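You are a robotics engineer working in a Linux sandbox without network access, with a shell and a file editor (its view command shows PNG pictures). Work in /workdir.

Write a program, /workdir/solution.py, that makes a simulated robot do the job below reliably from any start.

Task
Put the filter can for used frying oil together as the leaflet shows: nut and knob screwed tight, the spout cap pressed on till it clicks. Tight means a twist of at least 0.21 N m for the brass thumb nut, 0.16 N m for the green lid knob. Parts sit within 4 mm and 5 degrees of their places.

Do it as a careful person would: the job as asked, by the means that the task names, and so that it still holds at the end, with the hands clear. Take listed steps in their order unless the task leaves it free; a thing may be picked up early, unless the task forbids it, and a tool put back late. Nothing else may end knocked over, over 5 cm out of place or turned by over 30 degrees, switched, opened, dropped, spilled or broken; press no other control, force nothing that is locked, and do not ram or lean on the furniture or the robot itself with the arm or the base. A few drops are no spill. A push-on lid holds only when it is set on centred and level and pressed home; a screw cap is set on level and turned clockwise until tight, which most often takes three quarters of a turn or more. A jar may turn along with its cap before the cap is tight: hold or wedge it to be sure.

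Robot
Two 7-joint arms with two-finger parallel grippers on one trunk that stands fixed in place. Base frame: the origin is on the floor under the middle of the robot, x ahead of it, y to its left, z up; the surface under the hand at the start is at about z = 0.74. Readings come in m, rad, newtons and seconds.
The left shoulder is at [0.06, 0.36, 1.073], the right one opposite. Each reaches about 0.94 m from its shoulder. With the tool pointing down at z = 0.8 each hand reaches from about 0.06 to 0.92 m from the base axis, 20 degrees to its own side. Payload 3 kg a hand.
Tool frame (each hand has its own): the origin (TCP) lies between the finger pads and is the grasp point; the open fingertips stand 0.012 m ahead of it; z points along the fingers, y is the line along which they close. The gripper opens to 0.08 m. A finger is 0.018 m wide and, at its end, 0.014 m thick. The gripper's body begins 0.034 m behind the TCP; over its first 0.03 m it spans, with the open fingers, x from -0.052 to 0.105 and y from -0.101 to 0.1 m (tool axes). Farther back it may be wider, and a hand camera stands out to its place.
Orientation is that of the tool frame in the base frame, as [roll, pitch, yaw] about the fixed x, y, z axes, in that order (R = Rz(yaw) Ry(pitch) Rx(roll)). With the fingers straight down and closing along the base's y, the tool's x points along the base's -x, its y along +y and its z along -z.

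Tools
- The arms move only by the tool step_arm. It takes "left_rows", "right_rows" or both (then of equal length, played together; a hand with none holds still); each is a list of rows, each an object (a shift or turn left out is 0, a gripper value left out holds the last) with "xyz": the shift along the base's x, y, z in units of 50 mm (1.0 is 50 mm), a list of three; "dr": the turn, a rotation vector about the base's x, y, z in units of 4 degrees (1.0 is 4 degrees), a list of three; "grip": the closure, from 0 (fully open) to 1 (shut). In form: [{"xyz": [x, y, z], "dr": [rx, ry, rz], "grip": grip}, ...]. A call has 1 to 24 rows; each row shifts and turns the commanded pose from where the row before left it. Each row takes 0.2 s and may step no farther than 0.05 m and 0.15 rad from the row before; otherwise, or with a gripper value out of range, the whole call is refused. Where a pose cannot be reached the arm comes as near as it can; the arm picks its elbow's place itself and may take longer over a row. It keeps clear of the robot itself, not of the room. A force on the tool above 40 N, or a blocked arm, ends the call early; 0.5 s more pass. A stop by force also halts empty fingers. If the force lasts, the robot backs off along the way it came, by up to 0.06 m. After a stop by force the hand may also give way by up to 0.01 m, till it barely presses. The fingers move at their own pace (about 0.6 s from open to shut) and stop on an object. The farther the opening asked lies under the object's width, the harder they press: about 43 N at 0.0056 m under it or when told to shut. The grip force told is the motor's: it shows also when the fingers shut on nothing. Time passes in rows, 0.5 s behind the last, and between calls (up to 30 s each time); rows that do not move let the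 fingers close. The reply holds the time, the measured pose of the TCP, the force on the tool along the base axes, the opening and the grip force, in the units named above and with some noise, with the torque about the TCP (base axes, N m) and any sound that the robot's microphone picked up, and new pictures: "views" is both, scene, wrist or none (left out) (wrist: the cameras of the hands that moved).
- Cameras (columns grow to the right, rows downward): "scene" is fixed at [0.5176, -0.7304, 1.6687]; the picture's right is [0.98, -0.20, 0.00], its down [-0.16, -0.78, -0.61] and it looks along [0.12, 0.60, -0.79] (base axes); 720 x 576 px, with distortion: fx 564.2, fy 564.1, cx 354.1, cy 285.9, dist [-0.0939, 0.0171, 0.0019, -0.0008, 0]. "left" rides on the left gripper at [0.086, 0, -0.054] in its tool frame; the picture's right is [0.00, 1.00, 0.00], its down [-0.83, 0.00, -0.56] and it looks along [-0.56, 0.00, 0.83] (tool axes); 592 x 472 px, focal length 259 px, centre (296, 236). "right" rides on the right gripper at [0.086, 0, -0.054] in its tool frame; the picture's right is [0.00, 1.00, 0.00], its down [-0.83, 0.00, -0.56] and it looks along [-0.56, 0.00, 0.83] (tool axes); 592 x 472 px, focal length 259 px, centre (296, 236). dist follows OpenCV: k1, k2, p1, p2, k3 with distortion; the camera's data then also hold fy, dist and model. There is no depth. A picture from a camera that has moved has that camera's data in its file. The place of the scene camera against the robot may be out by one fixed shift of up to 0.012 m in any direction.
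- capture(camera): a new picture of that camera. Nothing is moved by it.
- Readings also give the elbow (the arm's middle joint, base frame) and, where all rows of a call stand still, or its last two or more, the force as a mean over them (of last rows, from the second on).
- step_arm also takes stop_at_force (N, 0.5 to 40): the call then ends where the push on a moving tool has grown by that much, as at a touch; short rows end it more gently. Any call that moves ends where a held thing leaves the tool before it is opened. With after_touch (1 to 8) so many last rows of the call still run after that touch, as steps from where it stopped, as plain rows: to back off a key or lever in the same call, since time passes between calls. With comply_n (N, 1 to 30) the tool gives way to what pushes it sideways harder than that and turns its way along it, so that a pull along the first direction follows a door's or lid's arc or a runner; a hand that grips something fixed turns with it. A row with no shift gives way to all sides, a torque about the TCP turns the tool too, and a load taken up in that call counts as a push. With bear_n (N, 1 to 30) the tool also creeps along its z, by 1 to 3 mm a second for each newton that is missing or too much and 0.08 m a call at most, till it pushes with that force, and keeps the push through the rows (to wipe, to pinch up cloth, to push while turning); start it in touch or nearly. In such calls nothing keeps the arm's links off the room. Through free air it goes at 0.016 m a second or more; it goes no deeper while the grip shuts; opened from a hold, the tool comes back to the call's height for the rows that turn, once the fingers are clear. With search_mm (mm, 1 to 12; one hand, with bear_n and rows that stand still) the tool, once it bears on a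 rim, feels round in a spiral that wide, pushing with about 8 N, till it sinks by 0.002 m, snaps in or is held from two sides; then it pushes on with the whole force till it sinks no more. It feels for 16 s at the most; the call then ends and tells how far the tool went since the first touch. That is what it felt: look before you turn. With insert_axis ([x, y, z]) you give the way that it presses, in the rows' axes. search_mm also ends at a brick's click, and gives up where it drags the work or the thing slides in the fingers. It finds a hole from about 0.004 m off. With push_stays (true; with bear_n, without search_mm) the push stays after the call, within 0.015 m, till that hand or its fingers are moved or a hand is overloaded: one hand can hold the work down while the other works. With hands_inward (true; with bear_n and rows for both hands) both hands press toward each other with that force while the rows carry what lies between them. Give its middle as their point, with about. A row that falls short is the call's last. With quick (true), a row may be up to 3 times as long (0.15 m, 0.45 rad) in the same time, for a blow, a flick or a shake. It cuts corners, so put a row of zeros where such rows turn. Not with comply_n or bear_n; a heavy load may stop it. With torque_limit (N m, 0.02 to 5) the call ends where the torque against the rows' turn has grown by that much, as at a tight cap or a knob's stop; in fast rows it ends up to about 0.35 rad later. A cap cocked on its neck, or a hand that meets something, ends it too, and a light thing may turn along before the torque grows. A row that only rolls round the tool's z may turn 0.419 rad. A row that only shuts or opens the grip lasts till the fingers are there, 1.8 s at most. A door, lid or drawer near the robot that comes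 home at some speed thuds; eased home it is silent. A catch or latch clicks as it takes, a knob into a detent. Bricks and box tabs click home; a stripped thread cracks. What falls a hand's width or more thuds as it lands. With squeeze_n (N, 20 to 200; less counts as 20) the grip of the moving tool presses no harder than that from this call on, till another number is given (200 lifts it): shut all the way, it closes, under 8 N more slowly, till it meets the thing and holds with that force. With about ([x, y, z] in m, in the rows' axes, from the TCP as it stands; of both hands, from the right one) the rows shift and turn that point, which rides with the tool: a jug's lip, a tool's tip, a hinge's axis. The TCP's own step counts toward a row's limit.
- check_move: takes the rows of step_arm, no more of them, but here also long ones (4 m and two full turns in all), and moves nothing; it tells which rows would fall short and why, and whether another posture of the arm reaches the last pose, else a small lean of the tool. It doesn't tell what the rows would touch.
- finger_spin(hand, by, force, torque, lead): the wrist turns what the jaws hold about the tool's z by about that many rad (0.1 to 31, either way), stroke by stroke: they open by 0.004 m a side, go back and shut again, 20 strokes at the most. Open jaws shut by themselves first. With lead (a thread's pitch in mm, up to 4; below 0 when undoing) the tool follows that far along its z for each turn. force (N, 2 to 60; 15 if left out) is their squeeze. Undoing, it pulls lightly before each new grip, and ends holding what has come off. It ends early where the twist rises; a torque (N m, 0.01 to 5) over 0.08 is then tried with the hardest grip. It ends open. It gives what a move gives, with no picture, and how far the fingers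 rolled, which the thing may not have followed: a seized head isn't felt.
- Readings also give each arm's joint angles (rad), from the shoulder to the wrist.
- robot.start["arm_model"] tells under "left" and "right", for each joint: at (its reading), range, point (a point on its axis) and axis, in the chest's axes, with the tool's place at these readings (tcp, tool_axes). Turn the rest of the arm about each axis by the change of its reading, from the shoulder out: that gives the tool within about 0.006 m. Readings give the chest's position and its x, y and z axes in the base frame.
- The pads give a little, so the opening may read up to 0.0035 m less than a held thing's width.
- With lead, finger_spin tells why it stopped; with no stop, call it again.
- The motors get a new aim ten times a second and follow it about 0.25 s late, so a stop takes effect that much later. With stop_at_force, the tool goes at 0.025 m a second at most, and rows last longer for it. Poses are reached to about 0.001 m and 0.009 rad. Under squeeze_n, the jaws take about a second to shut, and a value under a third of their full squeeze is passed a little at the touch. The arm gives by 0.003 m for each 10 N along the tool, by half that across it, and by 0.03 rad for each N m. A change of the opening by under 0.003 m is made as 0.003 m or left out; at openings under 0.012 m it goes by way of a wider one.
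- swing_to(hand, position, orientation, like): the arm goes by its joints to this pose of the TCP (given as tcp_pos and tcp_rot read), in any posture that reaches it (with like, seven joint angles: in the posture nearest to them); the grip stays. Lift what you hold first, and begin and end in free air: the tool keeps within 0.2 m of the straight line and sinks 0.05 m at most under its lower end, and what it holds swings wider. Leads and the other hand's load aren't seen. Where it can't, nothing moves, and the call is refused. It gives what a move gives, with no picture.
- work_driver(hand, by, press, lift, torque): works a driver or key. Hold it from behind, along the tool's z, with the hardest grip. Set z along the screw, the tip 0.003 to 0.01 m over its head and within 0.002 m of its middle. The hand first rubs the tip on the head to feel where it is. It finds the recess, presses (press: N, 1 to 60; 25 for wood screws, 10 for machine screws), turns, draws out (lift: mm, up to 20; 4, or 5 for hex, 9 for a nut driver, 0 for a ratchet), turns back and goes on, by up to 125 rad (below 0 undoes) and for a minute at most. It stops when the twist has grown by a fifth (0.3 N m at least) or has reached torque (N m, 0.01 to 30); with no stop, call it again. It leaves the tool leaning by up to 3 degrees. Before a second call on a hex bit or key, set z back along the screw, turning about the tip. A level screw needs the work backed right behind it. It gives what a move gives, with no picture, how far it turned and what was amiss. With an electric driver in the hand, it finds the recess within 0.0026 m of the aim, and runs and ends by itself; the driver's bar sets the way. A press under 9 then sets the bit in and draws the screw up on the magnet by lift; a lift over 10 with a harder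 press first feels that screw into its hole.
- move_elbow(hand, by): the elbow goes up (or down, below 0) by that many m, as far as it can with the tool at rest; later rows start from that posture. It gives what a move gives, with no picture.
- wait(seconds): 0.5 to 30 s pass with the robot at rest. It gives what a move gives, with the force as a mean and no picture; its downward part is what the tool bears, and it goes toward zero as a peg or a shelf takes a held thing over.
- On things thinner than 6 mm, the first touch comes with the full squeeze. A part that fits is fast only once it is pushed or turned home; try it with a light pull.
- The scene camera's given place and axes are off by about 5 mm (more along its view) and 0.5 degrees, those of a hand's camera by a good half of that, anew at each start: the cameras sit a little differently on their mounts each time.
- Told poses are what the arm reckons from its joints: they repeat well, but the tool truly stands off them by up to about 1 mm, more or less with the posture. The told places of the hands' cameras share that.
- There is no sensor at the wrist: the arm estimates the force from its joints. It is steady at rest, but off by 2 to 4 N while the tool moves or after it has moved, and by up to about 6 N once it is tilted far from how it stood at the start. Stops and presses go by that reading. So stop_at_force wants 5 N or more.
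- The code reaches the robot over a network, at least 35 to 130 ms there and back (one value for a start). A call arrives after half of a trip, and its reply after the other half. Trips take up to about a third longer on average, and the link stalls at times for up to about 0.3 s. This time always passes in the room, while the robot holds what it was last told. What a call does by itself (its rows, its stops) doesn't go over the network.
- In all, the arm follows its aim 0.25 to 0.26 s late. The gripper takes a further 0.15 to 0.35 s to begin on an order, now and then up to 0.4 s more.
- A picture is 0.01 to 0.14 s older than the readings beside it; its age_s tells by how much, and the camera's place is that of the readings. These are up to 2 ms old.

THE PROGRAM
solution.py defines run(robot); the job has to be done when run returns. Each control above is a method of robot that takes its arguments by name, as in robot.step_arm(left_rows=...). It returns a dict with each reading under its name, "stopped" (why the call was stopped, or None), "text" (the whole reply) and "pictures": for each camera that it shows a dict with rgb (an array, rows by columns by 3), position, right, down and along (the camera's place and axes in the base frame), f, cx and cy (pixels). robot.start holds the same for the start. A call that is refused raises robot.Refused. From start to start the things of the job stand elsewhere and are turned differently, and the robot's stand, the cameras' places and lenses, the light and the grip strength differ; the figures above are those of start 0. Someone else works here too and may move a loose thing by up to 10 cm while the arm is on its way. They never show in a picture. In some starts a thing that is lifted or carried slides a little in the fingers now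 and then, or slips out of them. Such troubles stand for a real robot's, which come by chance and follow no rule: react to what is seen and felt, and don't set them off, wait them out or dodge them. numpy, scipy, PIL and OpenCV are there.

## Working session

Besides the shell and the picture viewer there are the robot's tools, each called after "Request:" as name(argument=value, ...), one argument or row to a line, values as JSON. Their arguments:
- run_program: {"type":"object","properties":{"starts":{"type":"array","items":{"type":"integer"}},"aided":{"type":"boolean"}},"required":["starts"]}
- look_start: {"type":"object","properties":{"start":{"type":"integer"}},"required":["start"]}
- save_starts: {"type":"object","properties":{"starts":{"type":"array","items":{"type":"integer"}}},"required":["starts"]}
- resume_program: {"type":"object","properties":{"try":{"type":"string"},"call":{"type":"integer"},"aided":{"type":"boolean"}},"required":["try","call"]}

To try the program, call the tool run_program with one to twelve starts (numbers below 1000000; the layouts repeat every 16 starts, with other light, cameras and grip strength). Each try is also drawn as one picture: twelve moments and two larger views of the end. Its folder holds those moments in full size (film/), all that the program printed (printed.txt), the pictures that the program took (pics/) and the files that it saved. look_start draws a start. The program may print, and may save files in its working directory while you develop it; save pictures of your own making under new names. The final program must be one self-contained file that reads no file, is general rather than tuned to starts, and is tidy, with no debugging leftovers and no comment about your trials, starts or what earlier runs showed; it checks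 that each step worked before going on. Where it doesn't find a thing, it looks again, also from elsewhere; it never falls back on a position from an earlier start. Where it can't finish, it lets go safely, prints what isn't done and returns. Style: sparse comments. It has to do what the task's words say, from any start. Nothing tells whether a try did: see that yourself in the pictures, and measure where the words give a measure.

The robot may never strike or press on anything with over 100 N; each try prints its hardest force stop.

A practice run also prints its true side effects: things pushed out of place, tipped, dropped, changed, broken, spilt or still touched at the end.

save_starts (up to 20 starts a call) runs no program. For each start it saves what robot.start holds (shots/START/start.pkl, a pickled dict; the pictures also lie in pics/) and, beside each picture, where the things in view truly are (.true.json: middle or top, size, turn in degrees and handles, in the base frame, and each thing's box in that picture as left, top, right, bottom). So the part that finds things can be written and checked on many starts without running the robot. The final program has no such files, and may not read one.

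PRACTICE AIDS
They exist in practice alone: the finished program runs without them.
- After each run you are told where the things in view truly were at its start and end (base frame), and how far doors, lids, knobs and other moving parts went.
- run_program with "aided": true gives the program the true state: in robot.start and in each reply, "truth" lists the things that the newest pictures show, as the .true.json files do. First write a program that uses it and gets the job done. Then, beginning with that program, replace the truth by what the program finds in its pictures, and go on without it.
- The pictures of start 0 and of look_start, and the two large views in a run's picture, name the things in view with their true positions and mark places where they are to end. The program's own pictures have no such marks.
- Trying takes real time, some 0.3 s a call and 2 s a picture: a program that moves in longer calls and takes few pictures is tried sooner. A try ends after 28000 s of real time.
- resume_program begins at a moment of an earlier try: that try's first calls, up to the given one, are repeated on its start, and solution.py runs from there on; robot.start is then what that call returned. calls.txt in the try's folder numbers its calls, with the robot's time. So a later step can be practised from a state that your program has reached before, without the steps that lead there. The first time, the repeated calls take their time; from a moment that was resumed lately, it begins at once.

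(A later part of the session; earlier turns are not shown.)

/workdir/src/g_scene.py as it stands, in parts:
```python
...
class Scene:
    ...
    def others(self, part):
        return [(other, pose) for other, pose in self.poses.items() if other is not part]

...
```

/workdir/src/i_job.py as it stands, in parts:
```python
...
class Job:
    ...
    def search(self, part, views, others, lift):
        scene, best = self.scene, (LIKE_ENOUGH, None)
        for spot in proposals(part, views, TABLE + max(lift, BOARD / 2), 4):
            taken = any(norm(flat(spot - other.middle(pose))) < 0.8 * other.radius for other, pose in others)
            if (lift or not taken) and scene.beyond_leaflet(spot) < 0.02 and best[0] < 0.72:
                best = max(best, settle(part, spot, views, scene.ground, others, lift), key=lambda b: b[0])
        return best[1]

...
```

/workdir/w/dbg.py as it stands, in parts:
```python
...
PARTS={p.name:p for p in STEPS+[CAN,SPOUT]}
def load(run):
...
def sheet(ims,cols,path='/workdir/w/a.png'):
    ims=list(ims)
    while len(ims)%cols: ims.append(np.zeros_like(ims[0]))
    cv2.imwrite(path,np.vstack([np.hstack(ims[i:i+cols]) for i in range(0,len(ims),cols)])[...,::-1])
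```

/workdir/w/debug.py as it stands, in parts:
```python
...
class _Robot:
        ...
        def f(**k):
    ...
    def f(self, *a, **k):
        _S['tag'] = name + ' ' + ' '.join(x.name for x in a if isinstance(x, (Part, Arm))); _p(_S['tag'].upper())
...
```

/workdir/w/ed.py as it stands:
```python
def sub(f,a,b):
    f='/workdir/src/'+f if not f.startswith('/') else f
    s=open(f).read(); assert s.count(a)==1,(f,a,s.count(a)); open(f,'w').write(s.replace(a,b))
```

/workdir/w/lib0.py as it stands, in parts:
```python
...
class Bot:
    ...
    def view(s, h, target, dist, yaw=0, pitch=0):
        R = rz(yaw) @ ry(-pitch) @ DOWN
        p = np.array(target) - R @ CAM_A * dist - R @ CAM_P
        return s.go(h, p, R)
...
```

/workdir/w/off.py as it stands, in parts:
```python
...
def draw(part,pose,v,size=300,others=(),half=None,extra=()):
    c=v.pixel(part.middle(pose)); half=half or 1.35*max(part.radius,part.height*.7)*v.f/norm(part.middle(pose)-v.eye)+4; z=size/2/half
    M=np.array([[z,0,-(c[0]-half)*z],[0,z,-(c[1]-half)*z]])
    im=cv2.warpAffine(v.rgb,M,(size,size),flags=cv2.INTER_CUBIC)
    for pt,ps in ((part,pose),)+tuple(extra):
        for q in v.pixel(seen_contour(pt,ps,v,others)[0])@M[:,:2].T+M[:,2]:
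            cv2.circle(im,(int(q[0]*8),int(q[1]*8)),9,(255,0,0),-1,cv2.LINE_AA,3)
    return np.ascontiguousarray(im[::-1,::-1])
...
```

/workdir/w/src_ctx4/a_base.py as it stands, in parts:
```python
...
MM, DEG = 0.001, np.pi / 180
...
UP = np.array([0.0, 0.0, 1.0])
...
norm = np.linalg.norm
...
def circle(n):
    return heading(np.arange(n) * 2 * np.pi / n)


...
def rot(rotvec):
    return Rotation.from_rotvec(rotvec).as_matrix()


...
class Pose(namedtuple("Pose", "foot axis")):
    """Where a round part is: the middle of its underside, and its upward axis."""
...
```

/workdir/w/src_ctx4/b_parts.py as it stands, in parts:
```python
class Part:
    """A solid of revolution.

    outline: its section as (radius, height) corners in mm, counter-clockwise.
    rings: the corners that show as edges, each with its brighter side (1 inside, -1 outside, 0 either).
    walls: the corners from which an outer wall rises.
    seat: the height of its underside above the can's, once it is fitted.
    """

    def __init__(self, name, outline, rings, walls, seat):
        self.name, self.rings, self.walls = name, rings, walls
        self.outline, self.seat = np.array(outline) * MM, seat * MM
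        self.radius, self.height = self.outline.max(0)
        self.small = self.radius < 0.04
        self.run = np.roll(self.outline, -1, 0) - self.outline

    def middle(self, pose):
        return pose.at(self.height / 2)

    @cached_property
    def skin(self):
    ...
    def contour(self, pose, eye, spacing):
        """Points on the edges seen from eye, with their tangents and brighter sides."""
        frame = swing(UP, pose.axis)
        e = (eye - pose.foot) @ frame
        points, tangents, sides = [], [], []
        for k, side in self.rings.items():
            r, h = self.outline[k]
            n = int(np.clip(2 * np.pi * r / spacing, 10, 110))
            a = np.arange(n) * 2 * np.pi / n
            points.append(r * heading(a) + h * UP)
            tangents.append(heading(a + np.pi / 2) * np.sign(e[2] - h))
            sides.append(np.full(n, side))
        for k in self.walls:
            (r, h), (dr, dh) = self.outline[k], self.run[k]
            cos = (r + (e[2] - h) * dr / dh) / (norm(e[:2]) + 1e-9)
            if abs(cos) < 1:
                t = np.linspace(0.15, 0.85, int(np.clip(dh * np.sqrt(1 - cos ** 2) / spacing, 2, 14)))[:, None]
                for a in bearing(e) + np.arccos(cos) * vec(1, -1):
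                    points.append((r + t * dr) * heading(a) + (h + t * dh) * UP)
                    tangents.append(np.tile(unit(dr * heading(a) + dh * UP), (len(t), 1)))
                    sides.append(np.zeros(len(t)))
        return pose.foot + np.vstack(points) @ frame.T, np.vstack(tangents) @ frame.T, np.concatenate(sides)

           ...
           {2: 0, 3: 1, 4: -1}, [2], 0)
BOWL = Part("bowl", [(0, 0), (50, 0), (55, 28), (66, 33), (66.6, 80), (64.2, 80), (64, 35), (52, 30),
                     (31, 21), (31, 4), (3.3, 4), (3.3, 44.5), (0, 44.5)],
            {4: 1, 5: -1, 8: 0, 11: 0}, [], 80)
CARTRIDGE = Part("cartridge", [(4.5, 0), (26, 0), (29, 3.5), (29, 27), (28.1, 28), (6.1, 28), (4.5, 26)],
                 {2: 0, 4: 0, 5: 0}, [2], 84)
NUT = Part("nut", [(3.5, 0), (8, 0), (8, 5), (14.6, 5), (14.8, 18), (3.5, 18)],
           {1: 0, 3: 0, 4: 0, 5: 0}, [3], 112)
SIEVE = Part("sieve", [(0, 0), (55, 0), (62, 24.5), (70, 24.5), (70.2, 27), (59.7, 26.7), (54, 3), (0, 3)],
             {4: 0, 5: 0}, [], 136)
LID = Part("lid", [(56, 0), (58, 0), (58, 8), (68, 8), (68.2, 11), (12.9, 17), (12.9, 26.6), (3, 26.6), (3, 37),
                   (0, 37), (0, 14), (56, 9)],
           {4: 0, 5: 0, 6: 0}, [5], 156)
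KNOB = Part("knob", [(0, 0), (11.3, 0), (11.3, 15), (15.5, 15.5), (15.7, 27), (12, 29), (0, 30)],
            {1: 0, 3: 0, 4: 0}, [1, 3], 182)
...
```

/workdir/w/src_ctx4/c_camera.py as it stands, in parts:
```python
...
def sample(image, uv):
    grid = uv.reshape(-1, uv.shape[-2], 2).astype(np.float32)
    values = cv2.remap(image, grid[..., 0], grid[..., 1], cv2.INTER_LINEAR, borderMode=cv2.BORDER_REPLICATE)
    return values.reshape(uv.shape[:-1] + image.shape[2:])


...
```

View /workdir/w/a.png

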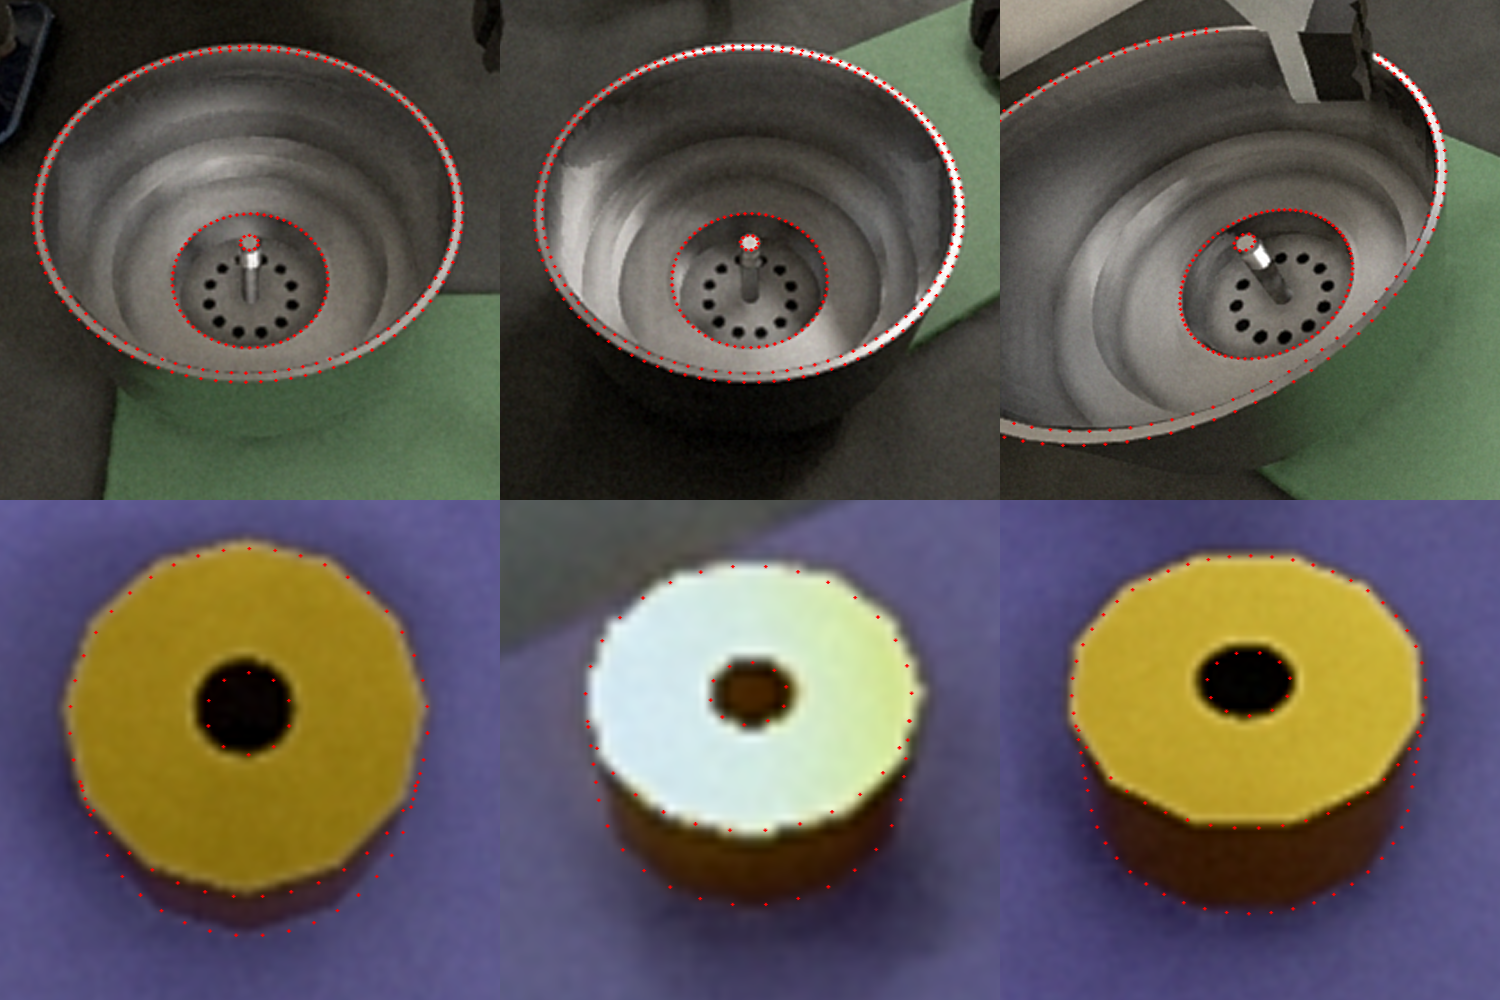

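Request:
resume_program(
  try="027_start4",
  call=20,
  aided=true,
)

```text
start 4: the program ran to its end; ended at 143 s after 53 calls; force stops 0; side effects: none; picture: runs/030_start4/film.png
truly, at the start (base frame, m): cream oil can middle [0.661, -0.034, 0.795], turned -87.0 degrees; filter bowl middle [0.773, 0.249, 0.788], turned 44.0 degrees; filter cartridge middle [0.494, -0.078, 0.754], turned 89.0 degrees; mesh sieve middle [0.73, -0.366, 0.761], turned 3.0 degrees; oil can lid middle [0.52, 0.208, 0.766], turned 164.0 degrees; brass thumb nut middle [0.535, -0.333, 0.757], turned 90.0 degrees; green lid knob middle [0.577, -0.451, 0.755], turned 129.0 degrees; spout cap middle [0.564, -0.1, 0.749], turned -159.0 degrees; green drying board middle [0.626, 0.215, 0.744], turned -89.0 degrees; purple drying board middle [0.655, -0.278, 0.744], turned -90.0 degrees; filter can leaflet middle [0.924, -0.316, 0.873], turned -92.0 degrees
truly, at the end (base frame, m): cream oil can middle [0.661, -0.034, 0.795], turned -87.0 degrees; filter bowl middle [0.773, 0.249, 0.788], turned 44.0 degrees; filter cartridge middle [0.489, -0.2, 0.759], turned -91.0 degrees; mesh sieve middle [0.73, -0.366, 0.761], turned 3.0 degrees; oil can lid middle [0.52, 0.208, 0.766], turned 164.0 degrees; brass thumb nut middle [0.535, -0.333, 0.757], turned 90.0 degrees; green lid knob middle [0.577, -0.451, 0.755], turned 129.0 degrees; spout cap middle [0.564, -0.1, 0.749], turned -159.0 degrees; filter can leaflet middle [0.926, -0.316, 0.873], turned -91.0 degrees; purple drying board middle [0.655, -0.278, 0.744], turned -90.0 degrees
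something is in the right hand's way
```

```bash
cd /workdir; cut -c1-260 runs/030_start4/dbg.txt; cd w; python -c "
from dbg import *
V,d=load('030_start4')
I=[i for i,e in enumerate(d['log']) if e['tag'].startswith('portrait')]
ims=[]
for i in I:
    p=PARTS[d['log'][i]['tag'].split()[1]]; ims.append(draw(Part('x',[(0,0),(p.radius*1000,0),(1,p.height*1000)],{2:0},[],0),Pose(np.array(d['log'][i]['truth'][p.name]['centre'])-p.height/2*UP,UP),V[i],400))
sheet(ims,4)
"
```

```text
[0 c0 v0 r1] PICK CARTRIDGE
[43 c5 v1 r11]   elbow right [ 224.  -311.9 1350.9]
[45 c7 v2 r14]   loose err [-0.1  0.4  0. ] tilt 0.0/0 q [0.71, 0.77]
[60 c12 v3 r23]   loose err [-0.2  0.6  0. ] tilt 0.0/0 q [0.68, 0.77, 0.7]
[74 c25 v5 r36]   load hold [-11.9   0.   15.9] 35.2 seen [-12.3  -0.1  17.2] 33.7 true [-12.2   0.2  15.1] tilt 0.4/0 q 0.68 op 56.7 F 36.2
[86 c28 v5 r50] STOP stopped in row 5 (right hand): the arm was blocked (forearm on something outside); the commanded pose is now the measured one
[86 c28 v5 r50]   >> the right forearm leant on something, up to 22 N
[86 c28 v5 r50] turned [ 499.9 -200.3  861.9] [ 0.  -1.   0.2] [ 0.  -0.2 -1. ]
[87 c29 v5 r51]   >> the right forearm leant on something, up to 21 N
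[87 c29 v5 r51]   >> heard: thud
[89 c30 v5 r52]   >> the right forearm leant on something, up to 19 N
[100 c33 v6 r59] landed {'name': 'filter cartridge', 'centre': [0.489, -0.2, 0.759], 'size': [0.058, 0.058, 0.028], 'yaw': -91.0, 'tilt': 169, 'foot_top_z': [0.74, 0.779]}
[105 c36 v6 r62]   elbow right [ 217.  -352.8 1359. ]
[120 c43 v10 r73] portrait {'name': 'filter cartridge', 'centre': [0.489, -0.2, 0.759], 'size': [0.058, 0.058, 0.028], 'yaw': -91.0, 'tilt': 169, 'foot_top_z': [0.74, 0.779]}
[120 c43 v10 r73] PICK SIEVE
[130 c48 v11 r79]   elbow right [ 312. -400. 1276.]
[131 c49 v12 r80]   loose err [0.6 0.4 0.8] tilt 0.1/0 q [0.91, 0.85]
[143 c53 v12 r86] !! Lost something is in the right hand's way ['run', 'overturn', 'pick', 'travel'] op 56.7
[143 c53 v12 r86] END bowl [112.1 281.7 -72. ] 0 | cartridge [-171.9 -167.3  -79. ] 169 | nut [-125.9 -300.3 -104. ] 0 | sieve [  69.1 -333.3 -128.5] 0 | lid [-140.9  240.7 -148.5] 0 | knob [ -83.9 -418.3 -182. ] 0 | cap [ -91.4 -172.7  -96. ] 0 cpu 4 elbow y 
```

View /workdir/w/a.png

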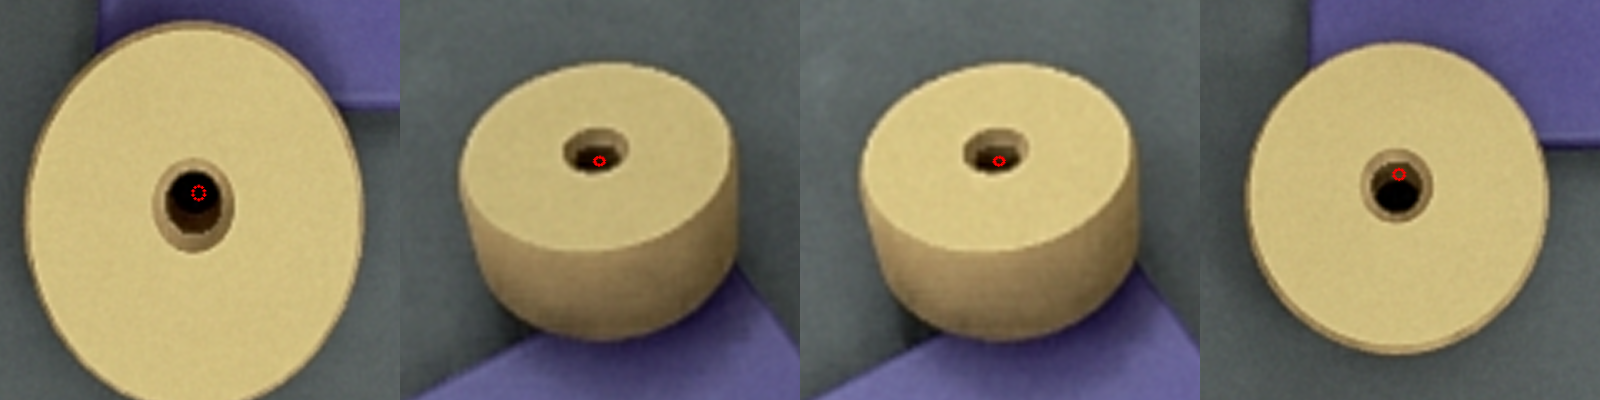

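```bash
cd /workdir/w; cat > t3.py <<'E'
from dbg import *
S=pickle.load(open('/workdir/shots/4/start.pkl','rb')); AM=S['arm_model']
def fk(name,q):
    m=AM[name]; J=m['joints'] if 'joints' in m else m
    R=np.eye(3);t=np.zeros(3);out=[]
    for j,a in zip(J,q):
        p,ax=R@j['point']+t,R@j['axis']; out.append((p+[0,0,1.073],ax))
        Q=rot(ax*(a-j['at'])); R=Q@R; t=Q@(t-p)+p
    return out
if __name__=='__main__':
    print(AM['right'])
    for run,idx in (('030_start4',[27]),('029_start4',[25]),('027_start0',None)):
        d=pickle.load(open(f'/workdir/runs/{run}/dbg.pkl','rb'))
        if idx is None:
            import re
            idx=[int(re.search(r' c(\d+)',l)[1])-1 for l in open(f'/workdir/runs/{run}/dbg.txt') if 'STOP' in l][:3]
            print([l for l in open(f'/workdir/runs/{run}/dbg.txt') if 'STOP' in l or '>> the' in l][:6], d['log'][-1]['truth'].get('can'))
        for i in idx:
          for n in (['left'] if run[:3]=='029' else ['right']):
            h=d['trace'][i][3][n]; f=fk(n,h[9:16]); print(run,i,h[:3],h[9:16]); print('  elbow',f[3][0]*1000,'wrist',f[5][0]*1000,'j6',f[5][1],'j5',f[4][1],'j7',f[6][0]*1000,f[6][1])
E
python t3.py; python -c "
from dbg import *
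V,d=load('030_start4')
ims=[]
for i in (0,1,2,6,7,9):
    p=CARTRIDGE; ims.append(draw(Part('x',[(0,0),(p.radius*1000,0),(1,p.height*1000)],{2:0},[],0),Pose(np.array(d['log'][i]['truth'][p.name]['centre'])-p.height/2*UP,UP),V[i],500))
sheet(ims,3)
"
```

```text
{'at': [0.05934, 0.01658, 0.03944, 1.95372, -0.00122, 1.17112, 0.09791], 'range': [[-2.86234, 2.86234], [-1.72788, 1.72788], [-2.86234, 2.86234], [0.10472, 3.03687], [-2.86234, 2.86234], [-0.57596, 3.12414], [-3.64774, 2.07694]], 'point': [[0.06, -0.36, 0.0], [0.06, -0.36, 0.0], [0.0652, -0.3597, 0.316], [0.1473, -0.3516, 0.3146], [0.5313, -0.3135, 0.2412], [0.5313, -0.3135, 0.2412], [0.6189, -0.3048, 0.1342]], 'axis': [[0.0, 0.0, 1.0], [-0.0594, 0.9982, 0.0], [0.0166, 0.001, 0.9999], [-0.0986, 0.9951, 0.0007], [0.9167, 0.0911, -0.389], [-0.0991, 0.9951, -0.0005], [0.0002, -0.0005, -1.0]], 'slides': [False, False, False, False, False, False, False], 'tcp': [0.6189, -0.3048, 0.0342], 'tool_axes': [[-1.0, -0.0014, -0.0002], [-0.0014, 1.0, -0.0005], [0.0002, -0.0005, -1.0]]}Traceback (most recent call last):
  File "/workdir/w/t3.py", line 20, in <module>
    h=d['trace'][i][3][n]; f=fk(n,h[9:16]); print(run,i,h[:3],h[9:16]); print('  elbow',f[3][0]*1000,'wrist',f[5][0]*1000,'j6',f[5][1],'j5',f[4][1],'j7',f[6][0]*1000,f[6][1])
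                             ~~^^^^^^^^^^^
  File "/workdir/w/t3.py", line 7, in fk
    p,ax=R@j['point']+t,R@j['axis']; out.append((p+[0,0,1.073],ax))
           ~^^^^^^^^^
TypeError: string indices must be integers, not 'str'
```

View /workdir/w/a.png

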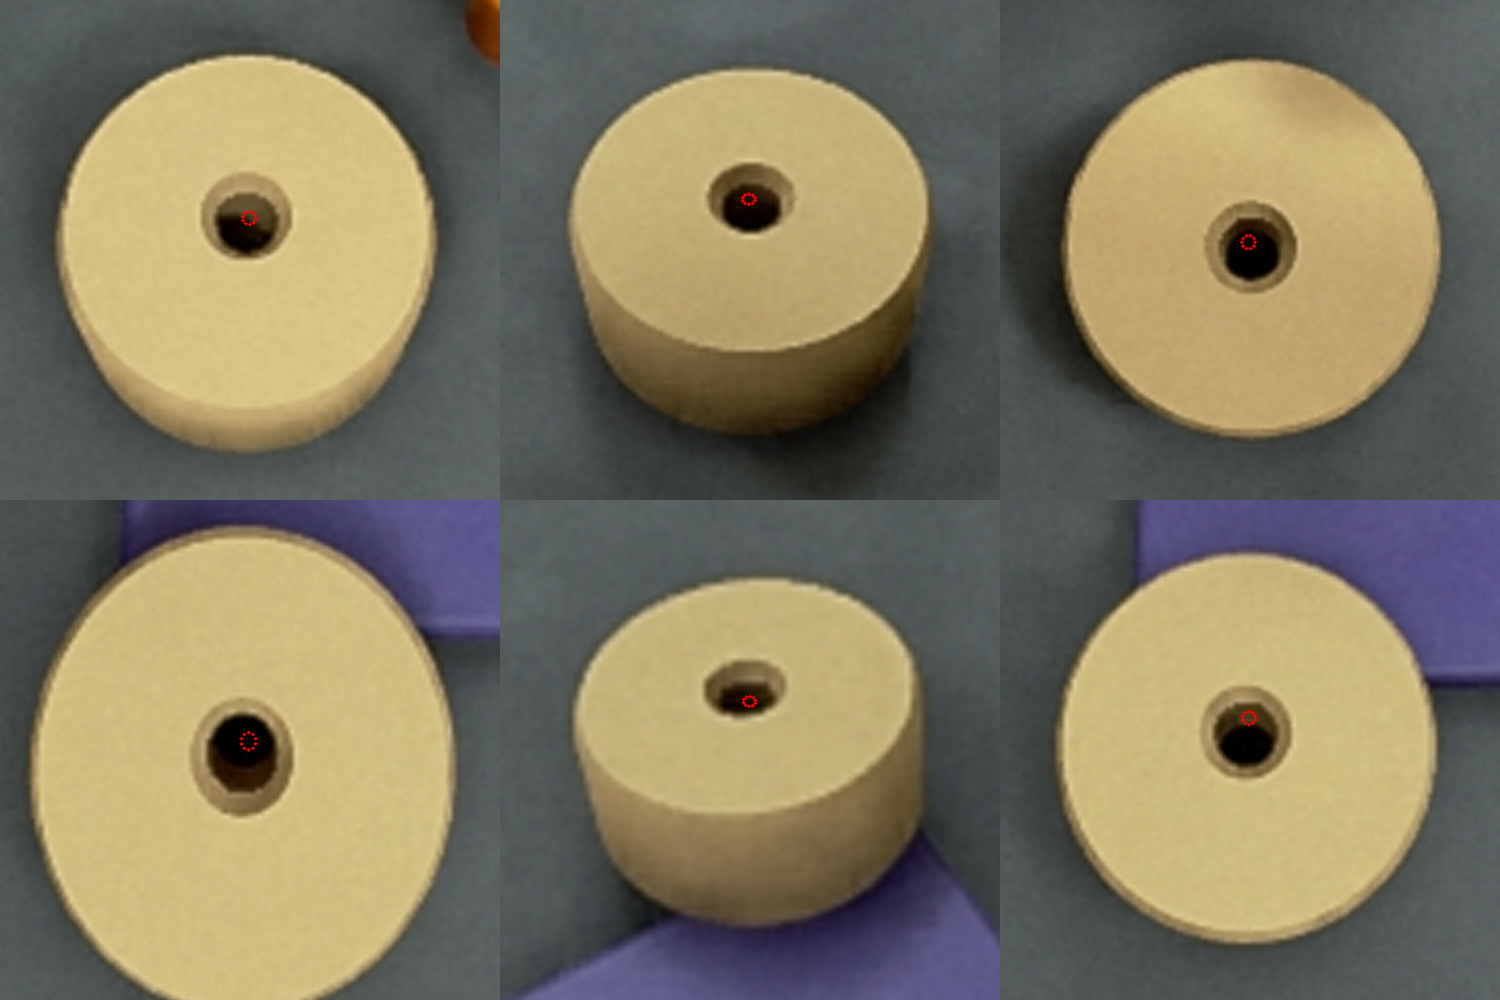

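```bash
cd /workdir/w; python - <<'E'
from ed import sub
sub('t3.py',"m=AM[name]; J=m['joints'] if 'joints' in m else m","m=AM[name]; J=[dict(point=np.array(a),axis=np.array(b),at=c) for a,b,c in zip(m['point'],m['axis'],m['at'])]")
sub('t3.py',"print(AM['right'])","pass")
E
python t3.py; grep -h "leant\|forearm\|wrist\b" ../runs/0[0-2]*/dbg.txt ../runs/0[0-2]*/printed.txt 2>/dev/null | cut -c1-200 | sort | uniq | head -20
```

```text
{'at': [0.05934, 0.01658, 0.03944, 1.95372, -0.00122, 1.17112, 0.09791], 'range': [[-2.86234, 2.86234], [-1.72788, 1.72788], [-2.86234, 2.86234], [0.10472, 3.03687], [-2.86234, 2.86234], [-0.57596, 3.12414], [-3.64774, 2.07694]], 'point': [[0.06, -0.36, 0.0], [0.06, -0.36, 0.0], [0.0652, -0.3597, 0.316], [0.1473, -0.3516, 0.3146], [0.5313, -0.3135, 0.2412], [0.5313, -0.3135, 0.2412], [0.6189, -0.3048, 0.1342]], 'axis': [[0.0, 0.0, 1.0], [-0.0594, 0.9982, 0.0], [0.0166, 0.001, 0.9999], [-0.0986, 0.9951, 0.0007], [0.9167, 0.0911, -0.389], [-0.0991, 0.9951, -0.0005], [0.0002, -0.0005, -1.0]], 'slides': [False, False, False, False, False, False, False], 'tcp': [0.6189, -0.3048, 0.0342], 'tool_axes': [[-1.0, -0.0014, -0.0002], [-0.0014, 1.0, -0.0005], [0.0002, -0.0005, -1.0]]}
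[1156 c614 v91 r965]   >> the right forearm leant on something, up to 33 N
[1157 c615 v91 r967]   >> the right forearm leant on something, up to 45 N
[1157 c615 v91 r967] !! Lost stopped in row 1 (right hand): the arm was blocked (forearm on something outside); the commanded pose is now the measured one ['pick', 'close_in', 'move', 'follow'] op 14.
[1157 c615 v91 r967] STOP stopped in row 1 (right hand): the arm was blocked (forearm on something outside); the commanded pose is now the measured one
[1160 c616 v91 r970]   >> the right forearm leant on something, up to 7 N
[213 c107 v26]   >> the left forearm leant on something, up to 15 N
[216 c108 v26]   >> the left forearm leant on something, up to 5 N
cap: stopped in row 1 (right hand): the arm was blocked (forearm on something outside); the commanded pose is now the measured oneTraceback (most recent call last):
  File "<stdin>", line 2, in <module>
  File "/workdir/w/ed.py", line 3, in sub
    s=open(f).read(); assert s.count(a)==1,(f,a,s.count(a)); open(f,'w').write(s.replace(a,b))
      ~~~~^^^
FileNotFoundError: [Errno 2] No such file or directory: '/workdir/src/t3.py'
Traceback (most recent call last):
  File "/workdir/w/t3.py", line 20, in <module>
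    h=d['trace'][i][3][n]; f=fk(n,h[9:16]); print(run,i,h[:3],h[9:16]); print('  elbow',f[3][0]*1000,'wrist',f[5][0]*1000,'j6',f[5][1],'j5',f[4][1],'j7',f[6][0]*1000,f[6][1])
                             ~~^^^^^^^^^^^
  File "/workdir/w/t3.py", line 7, in fk
    p,ax=R@j['point']+t,R@j['axis']; out.append((p+[0,0,1.073],ax))
           ~^^^^^^^^^
TypeError: string indices must be integers, not 'str'
```

```bash
cd /workdir/w; cat ed.py; python - <<'E'
from ed import sub
sub('/workdir/w/t3.py',"m=AM[name]; J=m['joints'] if 'joints' in m else m","m=AM[name]; J=[dict(point=np.array(a),axis=np.array(b),at=c) for a,b,c in zip(m['point'],m['axis'],m['at'])]")
sub('/workdir/w/t3.py',"print(AM['right'])","pass")
E
python t3.py; grep -l "leant" ../runs/0[0-2]*/dbg.txt; grep -B4 -m1 "left forearm leant" ../runs/0[0-2]*/dbg.txt | cut -c1-200
```

```text
def sub(f,a,b):
    f='/workdir/src/'+f if not f.startswith('/') else f
    s=open(f).read(); assert s.count(a)==1,(f,a,s.count(a)); open(f,'w').write(s.replace(a,b))
030_start4 27 [ 0.5  -0.2   0.86] [-1.35 -1.6   2.01  1.85 -0.04  1.54  2.  ]
  elbow [  65.08  -36.34 1029.52] wrist [417.81   9.74 862.92] j6 [-0.41 -0.16 -0.9 ] j5 [ 0.91 -0.09 -0.4 ] j7 [ 499.   -101.11  845.06] [ 0.01 -0.99  0.17]
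029_start4 25 [0.58 0.2  0.84] [ 0.28  0.66  0.16  2.5  -2.75  1.8  -0.09]
  elbow [ 304.22  274.92 1272.52] wrist [360.66 208.55 889.53] j6 [-0.02 -1.    0.09] j5 [0.05 0.09 1.  ] j7 [481.86 200.29 822.89] [-0.98  0.   -0.18]
['[77 c44 v11 r63] STOP stopped in row 5 (left hand): the held thing left the tool; the commanded pose is now the measured one\n', '[1156 c614 v91 r965]   >> the right forearm leant on something, up to 33 N\n', '[1157 c615 v91 r967] STOP stopped in row 1 (right hand): the arm was blocked (forearm on something outside); the commanded pose is now the measured one\n', '[1157 c615 v91 r967]   >> the right forearm leant on something, up to 45 N\n', '[1160 c616 v91 r970]   >> the right forearm leant on something, up to 7 N\n'] {'name': 'cream oil can', 'centre': [0.725, -0.002, 0.795], 'size': [0.232, 0.12, 0.11], 'yaw': -80.0, 'tilt': 0, 'foot_top_z': [0.74, 0.85]}
027_start0 43 [ 0.52 -0.42  1.15] [-0.11 -0.3  -0.02  2.19 -0.    1.25 -0.13]
  elbow [  44.64 -360.13 1399.23] wrist [ 432.   -409.74 1356.99] j6 [0.13 0.99 0.  ] j5 [ 0.94 -0.12 -0.31] j7 [ 519.52 -420.45 1250.11] [ 0.  0. -1.]
027_start0 614 [ 0.89 -0.12  0.77] [ 0.11  1.4   0.34  0.76 -0.3   0.58 -0.2 ]
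  elbow [ 379.82 -298.01 1049.87] wrist [ 732.94 -190.63  915.44] j6 [-0.32  0.94  0.09] j5 [ 0.79  0.32 -0.52] j7 [ 850.03 -145.21  856.91] [ 0.38  0.21 -0.9 ]
../runs/022_start2/dbg.txt
../runs/027_start0/dbg.txt
../runs/022_start2/dbg.txt-[207 c106 v26]   FITTED cartridge [ 1.1  0.7 -0. ] 0
../runs/022_start2/dbg.txt-[207 c106 v26] PICK NUT
../runs/022_start2/dbg.txt-[207 c106 v26]   plan right lean 10 cost 0.9
../runs/022_start2/dbg.txt-[213 c107 v26] STOP stopped in row 23 (left hand): the arm was blocked; the commanded pose is now the measured one
../runs/022_start2/dbg.txt:[213 c107 v26]   >> the left forearm leant on something, up to 15 N
```

```bash
cd /workdir; cp -r src w/src_ctx5
cd w; python - <<'E'
from ed import sub
sub('b_parts.py','''    seat: the height of its underside above the can's, once it is fitted.
    """

    def __init__(self, name, outline, rings, walls, seat):
        self.name, self.rings, self.walls = name, rings, walls
''','''    seat: the height of its underside above the can's, once it is fitted.
    under: the rings that show from below, if they are others.
    """

    def __init__(self, name, outline, rings, walls, seat, under=None):
        self.name, self.rings, self.walls, self.under = name, rings, walls, under or rings
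''')
sub('b_parts.py',"for k, side in self.rings.items():","for k, side in (self.rings if e[2] > self.height / 2 else self.under).items():")
sub('b_parts.py','''BOWL = Part("bowl", [(0, 0), (50, 0), (55, 28), (66, 33), (66.6, 80), (64.2, 80), (64, 35), (52, 30),
                     (31, 21), (31, 4), (3.3, 4), (3.3, 44.5), (0, 44.5)],
            {4: 1, 5: -1, 8: 0, 11: 0}, [], 80)
CARTRIDGE = Part("cartridge", [(4.5, 0), (26, 0), (29, 3.5), (29, 27), (28.1, 28), (6.1, 28), (4.5, 26)],
                 {2: 0, 4: 0, 5: 0}, [2], 84)
NUT = Part("nut", [(3.5, 0), (8, 0), (8, 5), (14.6, 5), (14.8, 18), (3.5, 18)],
           {1: 0, 3: 0, 4: 0, 5: 0}, [3], 112)
SIEVE = Part("sieve", [(0, 0), (55, 0), (62, 24.5), (70, 24.5), (70.2, 27), (59.7, 26.7), (54, 3), (0, 3)],
             {4: 0, 5: 0}, [], 136)
LID = Part("lid", [(56, 0), (58, 0), (58, 8), (68, 8), (68.2, 11), (12.9, 17), (12.9, 26.6), (3, 26.6), (3, 37),
                   (0, 37), (0, 14), (56, 9)],
           {4: 0, 5: 0, 6: 0}, [5], 156)
''','''BOWL = Part("bowl", [(0, 0), (34, 0), (34, 15), (54.5, 15), (55, 30), (66.8, 30), (66.6, 80), (64.2, 80), (64.2, 33),
                     (52, 33), (52, 22), (31, 21), (31, 4), (3.3, 4), (3.3, 44.5), (0, 44.5)],
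            {6: 1, 7: -1, 11: 0, 14: 0}, [], 80, {1: 0, 3: 0, 5: 0})
CARTRIDGE = Part("cartridge", [(4.5, 2), (6.1, 0), (28.1, 0), (29, 1), (29, 3.5), (29, 24.5), (29, 27), (28.1, 28),
                               (6.1, 28), (4.5, 26)],
                 {4: 0, 7: 0, 8: 0}, [4], 84, {1: 0, 2: 0, 5: 0})
NUT = Part("nut", [(5.2, 0), (10.7, 0), (10.7, 4.5), (14.7, 4.5), (14.8, 18), (4.1, 18), (4.1, 2)],
           {0: 0, 1: 0, 3: 0, 4: 0, 5: 0}, [3], 112)
SIEVE = Part("sieve", [(0, 0), (55, 0), (62, 24.5), (70, 24.5), (70.2, 27), (59.7, 26.7), (54, 3), (0, 3)],
             {4: 0, 5: 0}, [], 136, {1: 0, 3: 0})
LID = Part("lid", [(54, 1), (55.5, 1), (55.5, 7), (68, 7), (68.2, 11), (12.9, 17), (12.9, 26.6), (3, 26.6), (3, 37),
                   (0, 37), (0, 7), (54, 7)],
           {4: 0, 5: 0, 6: 0}, [5], 156, {0: 0, 3: 0})
''')
E
cat > t4.py <<'E'
from dbg import *
def circles(view):
    edges = cv2.Canny(np.uint8(view.smooth), 25, 60, L2gradient=True) * view.free
    away = cv2.distanceTransform(np.uint8(edges == 0), cv2.DIST_L2, 3)
    arcs = [chain[k:k + n] for chain in cv2.findContours(edges, cv2.RETR_LIST, cv2.CHAIN_APPROX_NONE)[0]
            for n in (70, 120, 200, 330) for k in range(0, len(chain) - n, n // 4)]
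    ovals=[]
    for arc in arcs:
        centre, size, angle = cv2.fitEllipse(arc)
        if 15 < min(size) and 50 < max(size) < 400:
            M = np.c_[rot(angle * DEG * UP)[:2, :2] * size / 2, centre]
            ovals.append(M)
    ovals=np.array(ovals)
    uv=(circle(48)+UP)@ovals.transpose(0,2,1)
    share=np.exp(-sample(away,uv)**2/2).mean(1)
    print(len(arcs),len(ovals),(share>.4).sum())
    found=[]
    while share.max()>.4 and len(found)<25:
        k=share.argmax(); found.append((share[k],ovals[k]))
        d=norm(uv[:,::4,None]-uv[k],axis=3).min(2).mean(1)
        share[d<6]=0
    return found
if __name__=='__main__':
  ims=[]
  for run,I in (('028_start0',(0,2)),('029_start4',(5,8)),('027_start13',(40,41,43,44,46))):
    V,d=load(run)
    for i in I:
        v=V[i]; t=time.time(); f=circles(v); print(time.time()-t,len(f)); im=v.rgb.copy()
        for s,M in f:
            for q in (circle(60)+UP)@M.T: cv2.circle(im,(int(q[0]*8),int(q[1]*8)),8,(255,0,0) if s>.7 else (0,100,255),-1,cv2.LINE_AA,3)
        ims.append(im)
  sheet(ims,3)
E
python t4.py
```

```text
735 188 111
0.11817646026611328 22
617 226 120
0.13007903099060059 25
781 383 289
0.20408368110656738 25
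544 245 119
0.1651749610900879 25
626 248 149
0.14501166343688965 25
1017 326 204
0.21449637413024902 25
878 248 158
0.168043851852417 25
1103 269 145
0.16570067405700684 25
1044 345 209
0.25635814666748047 25
```

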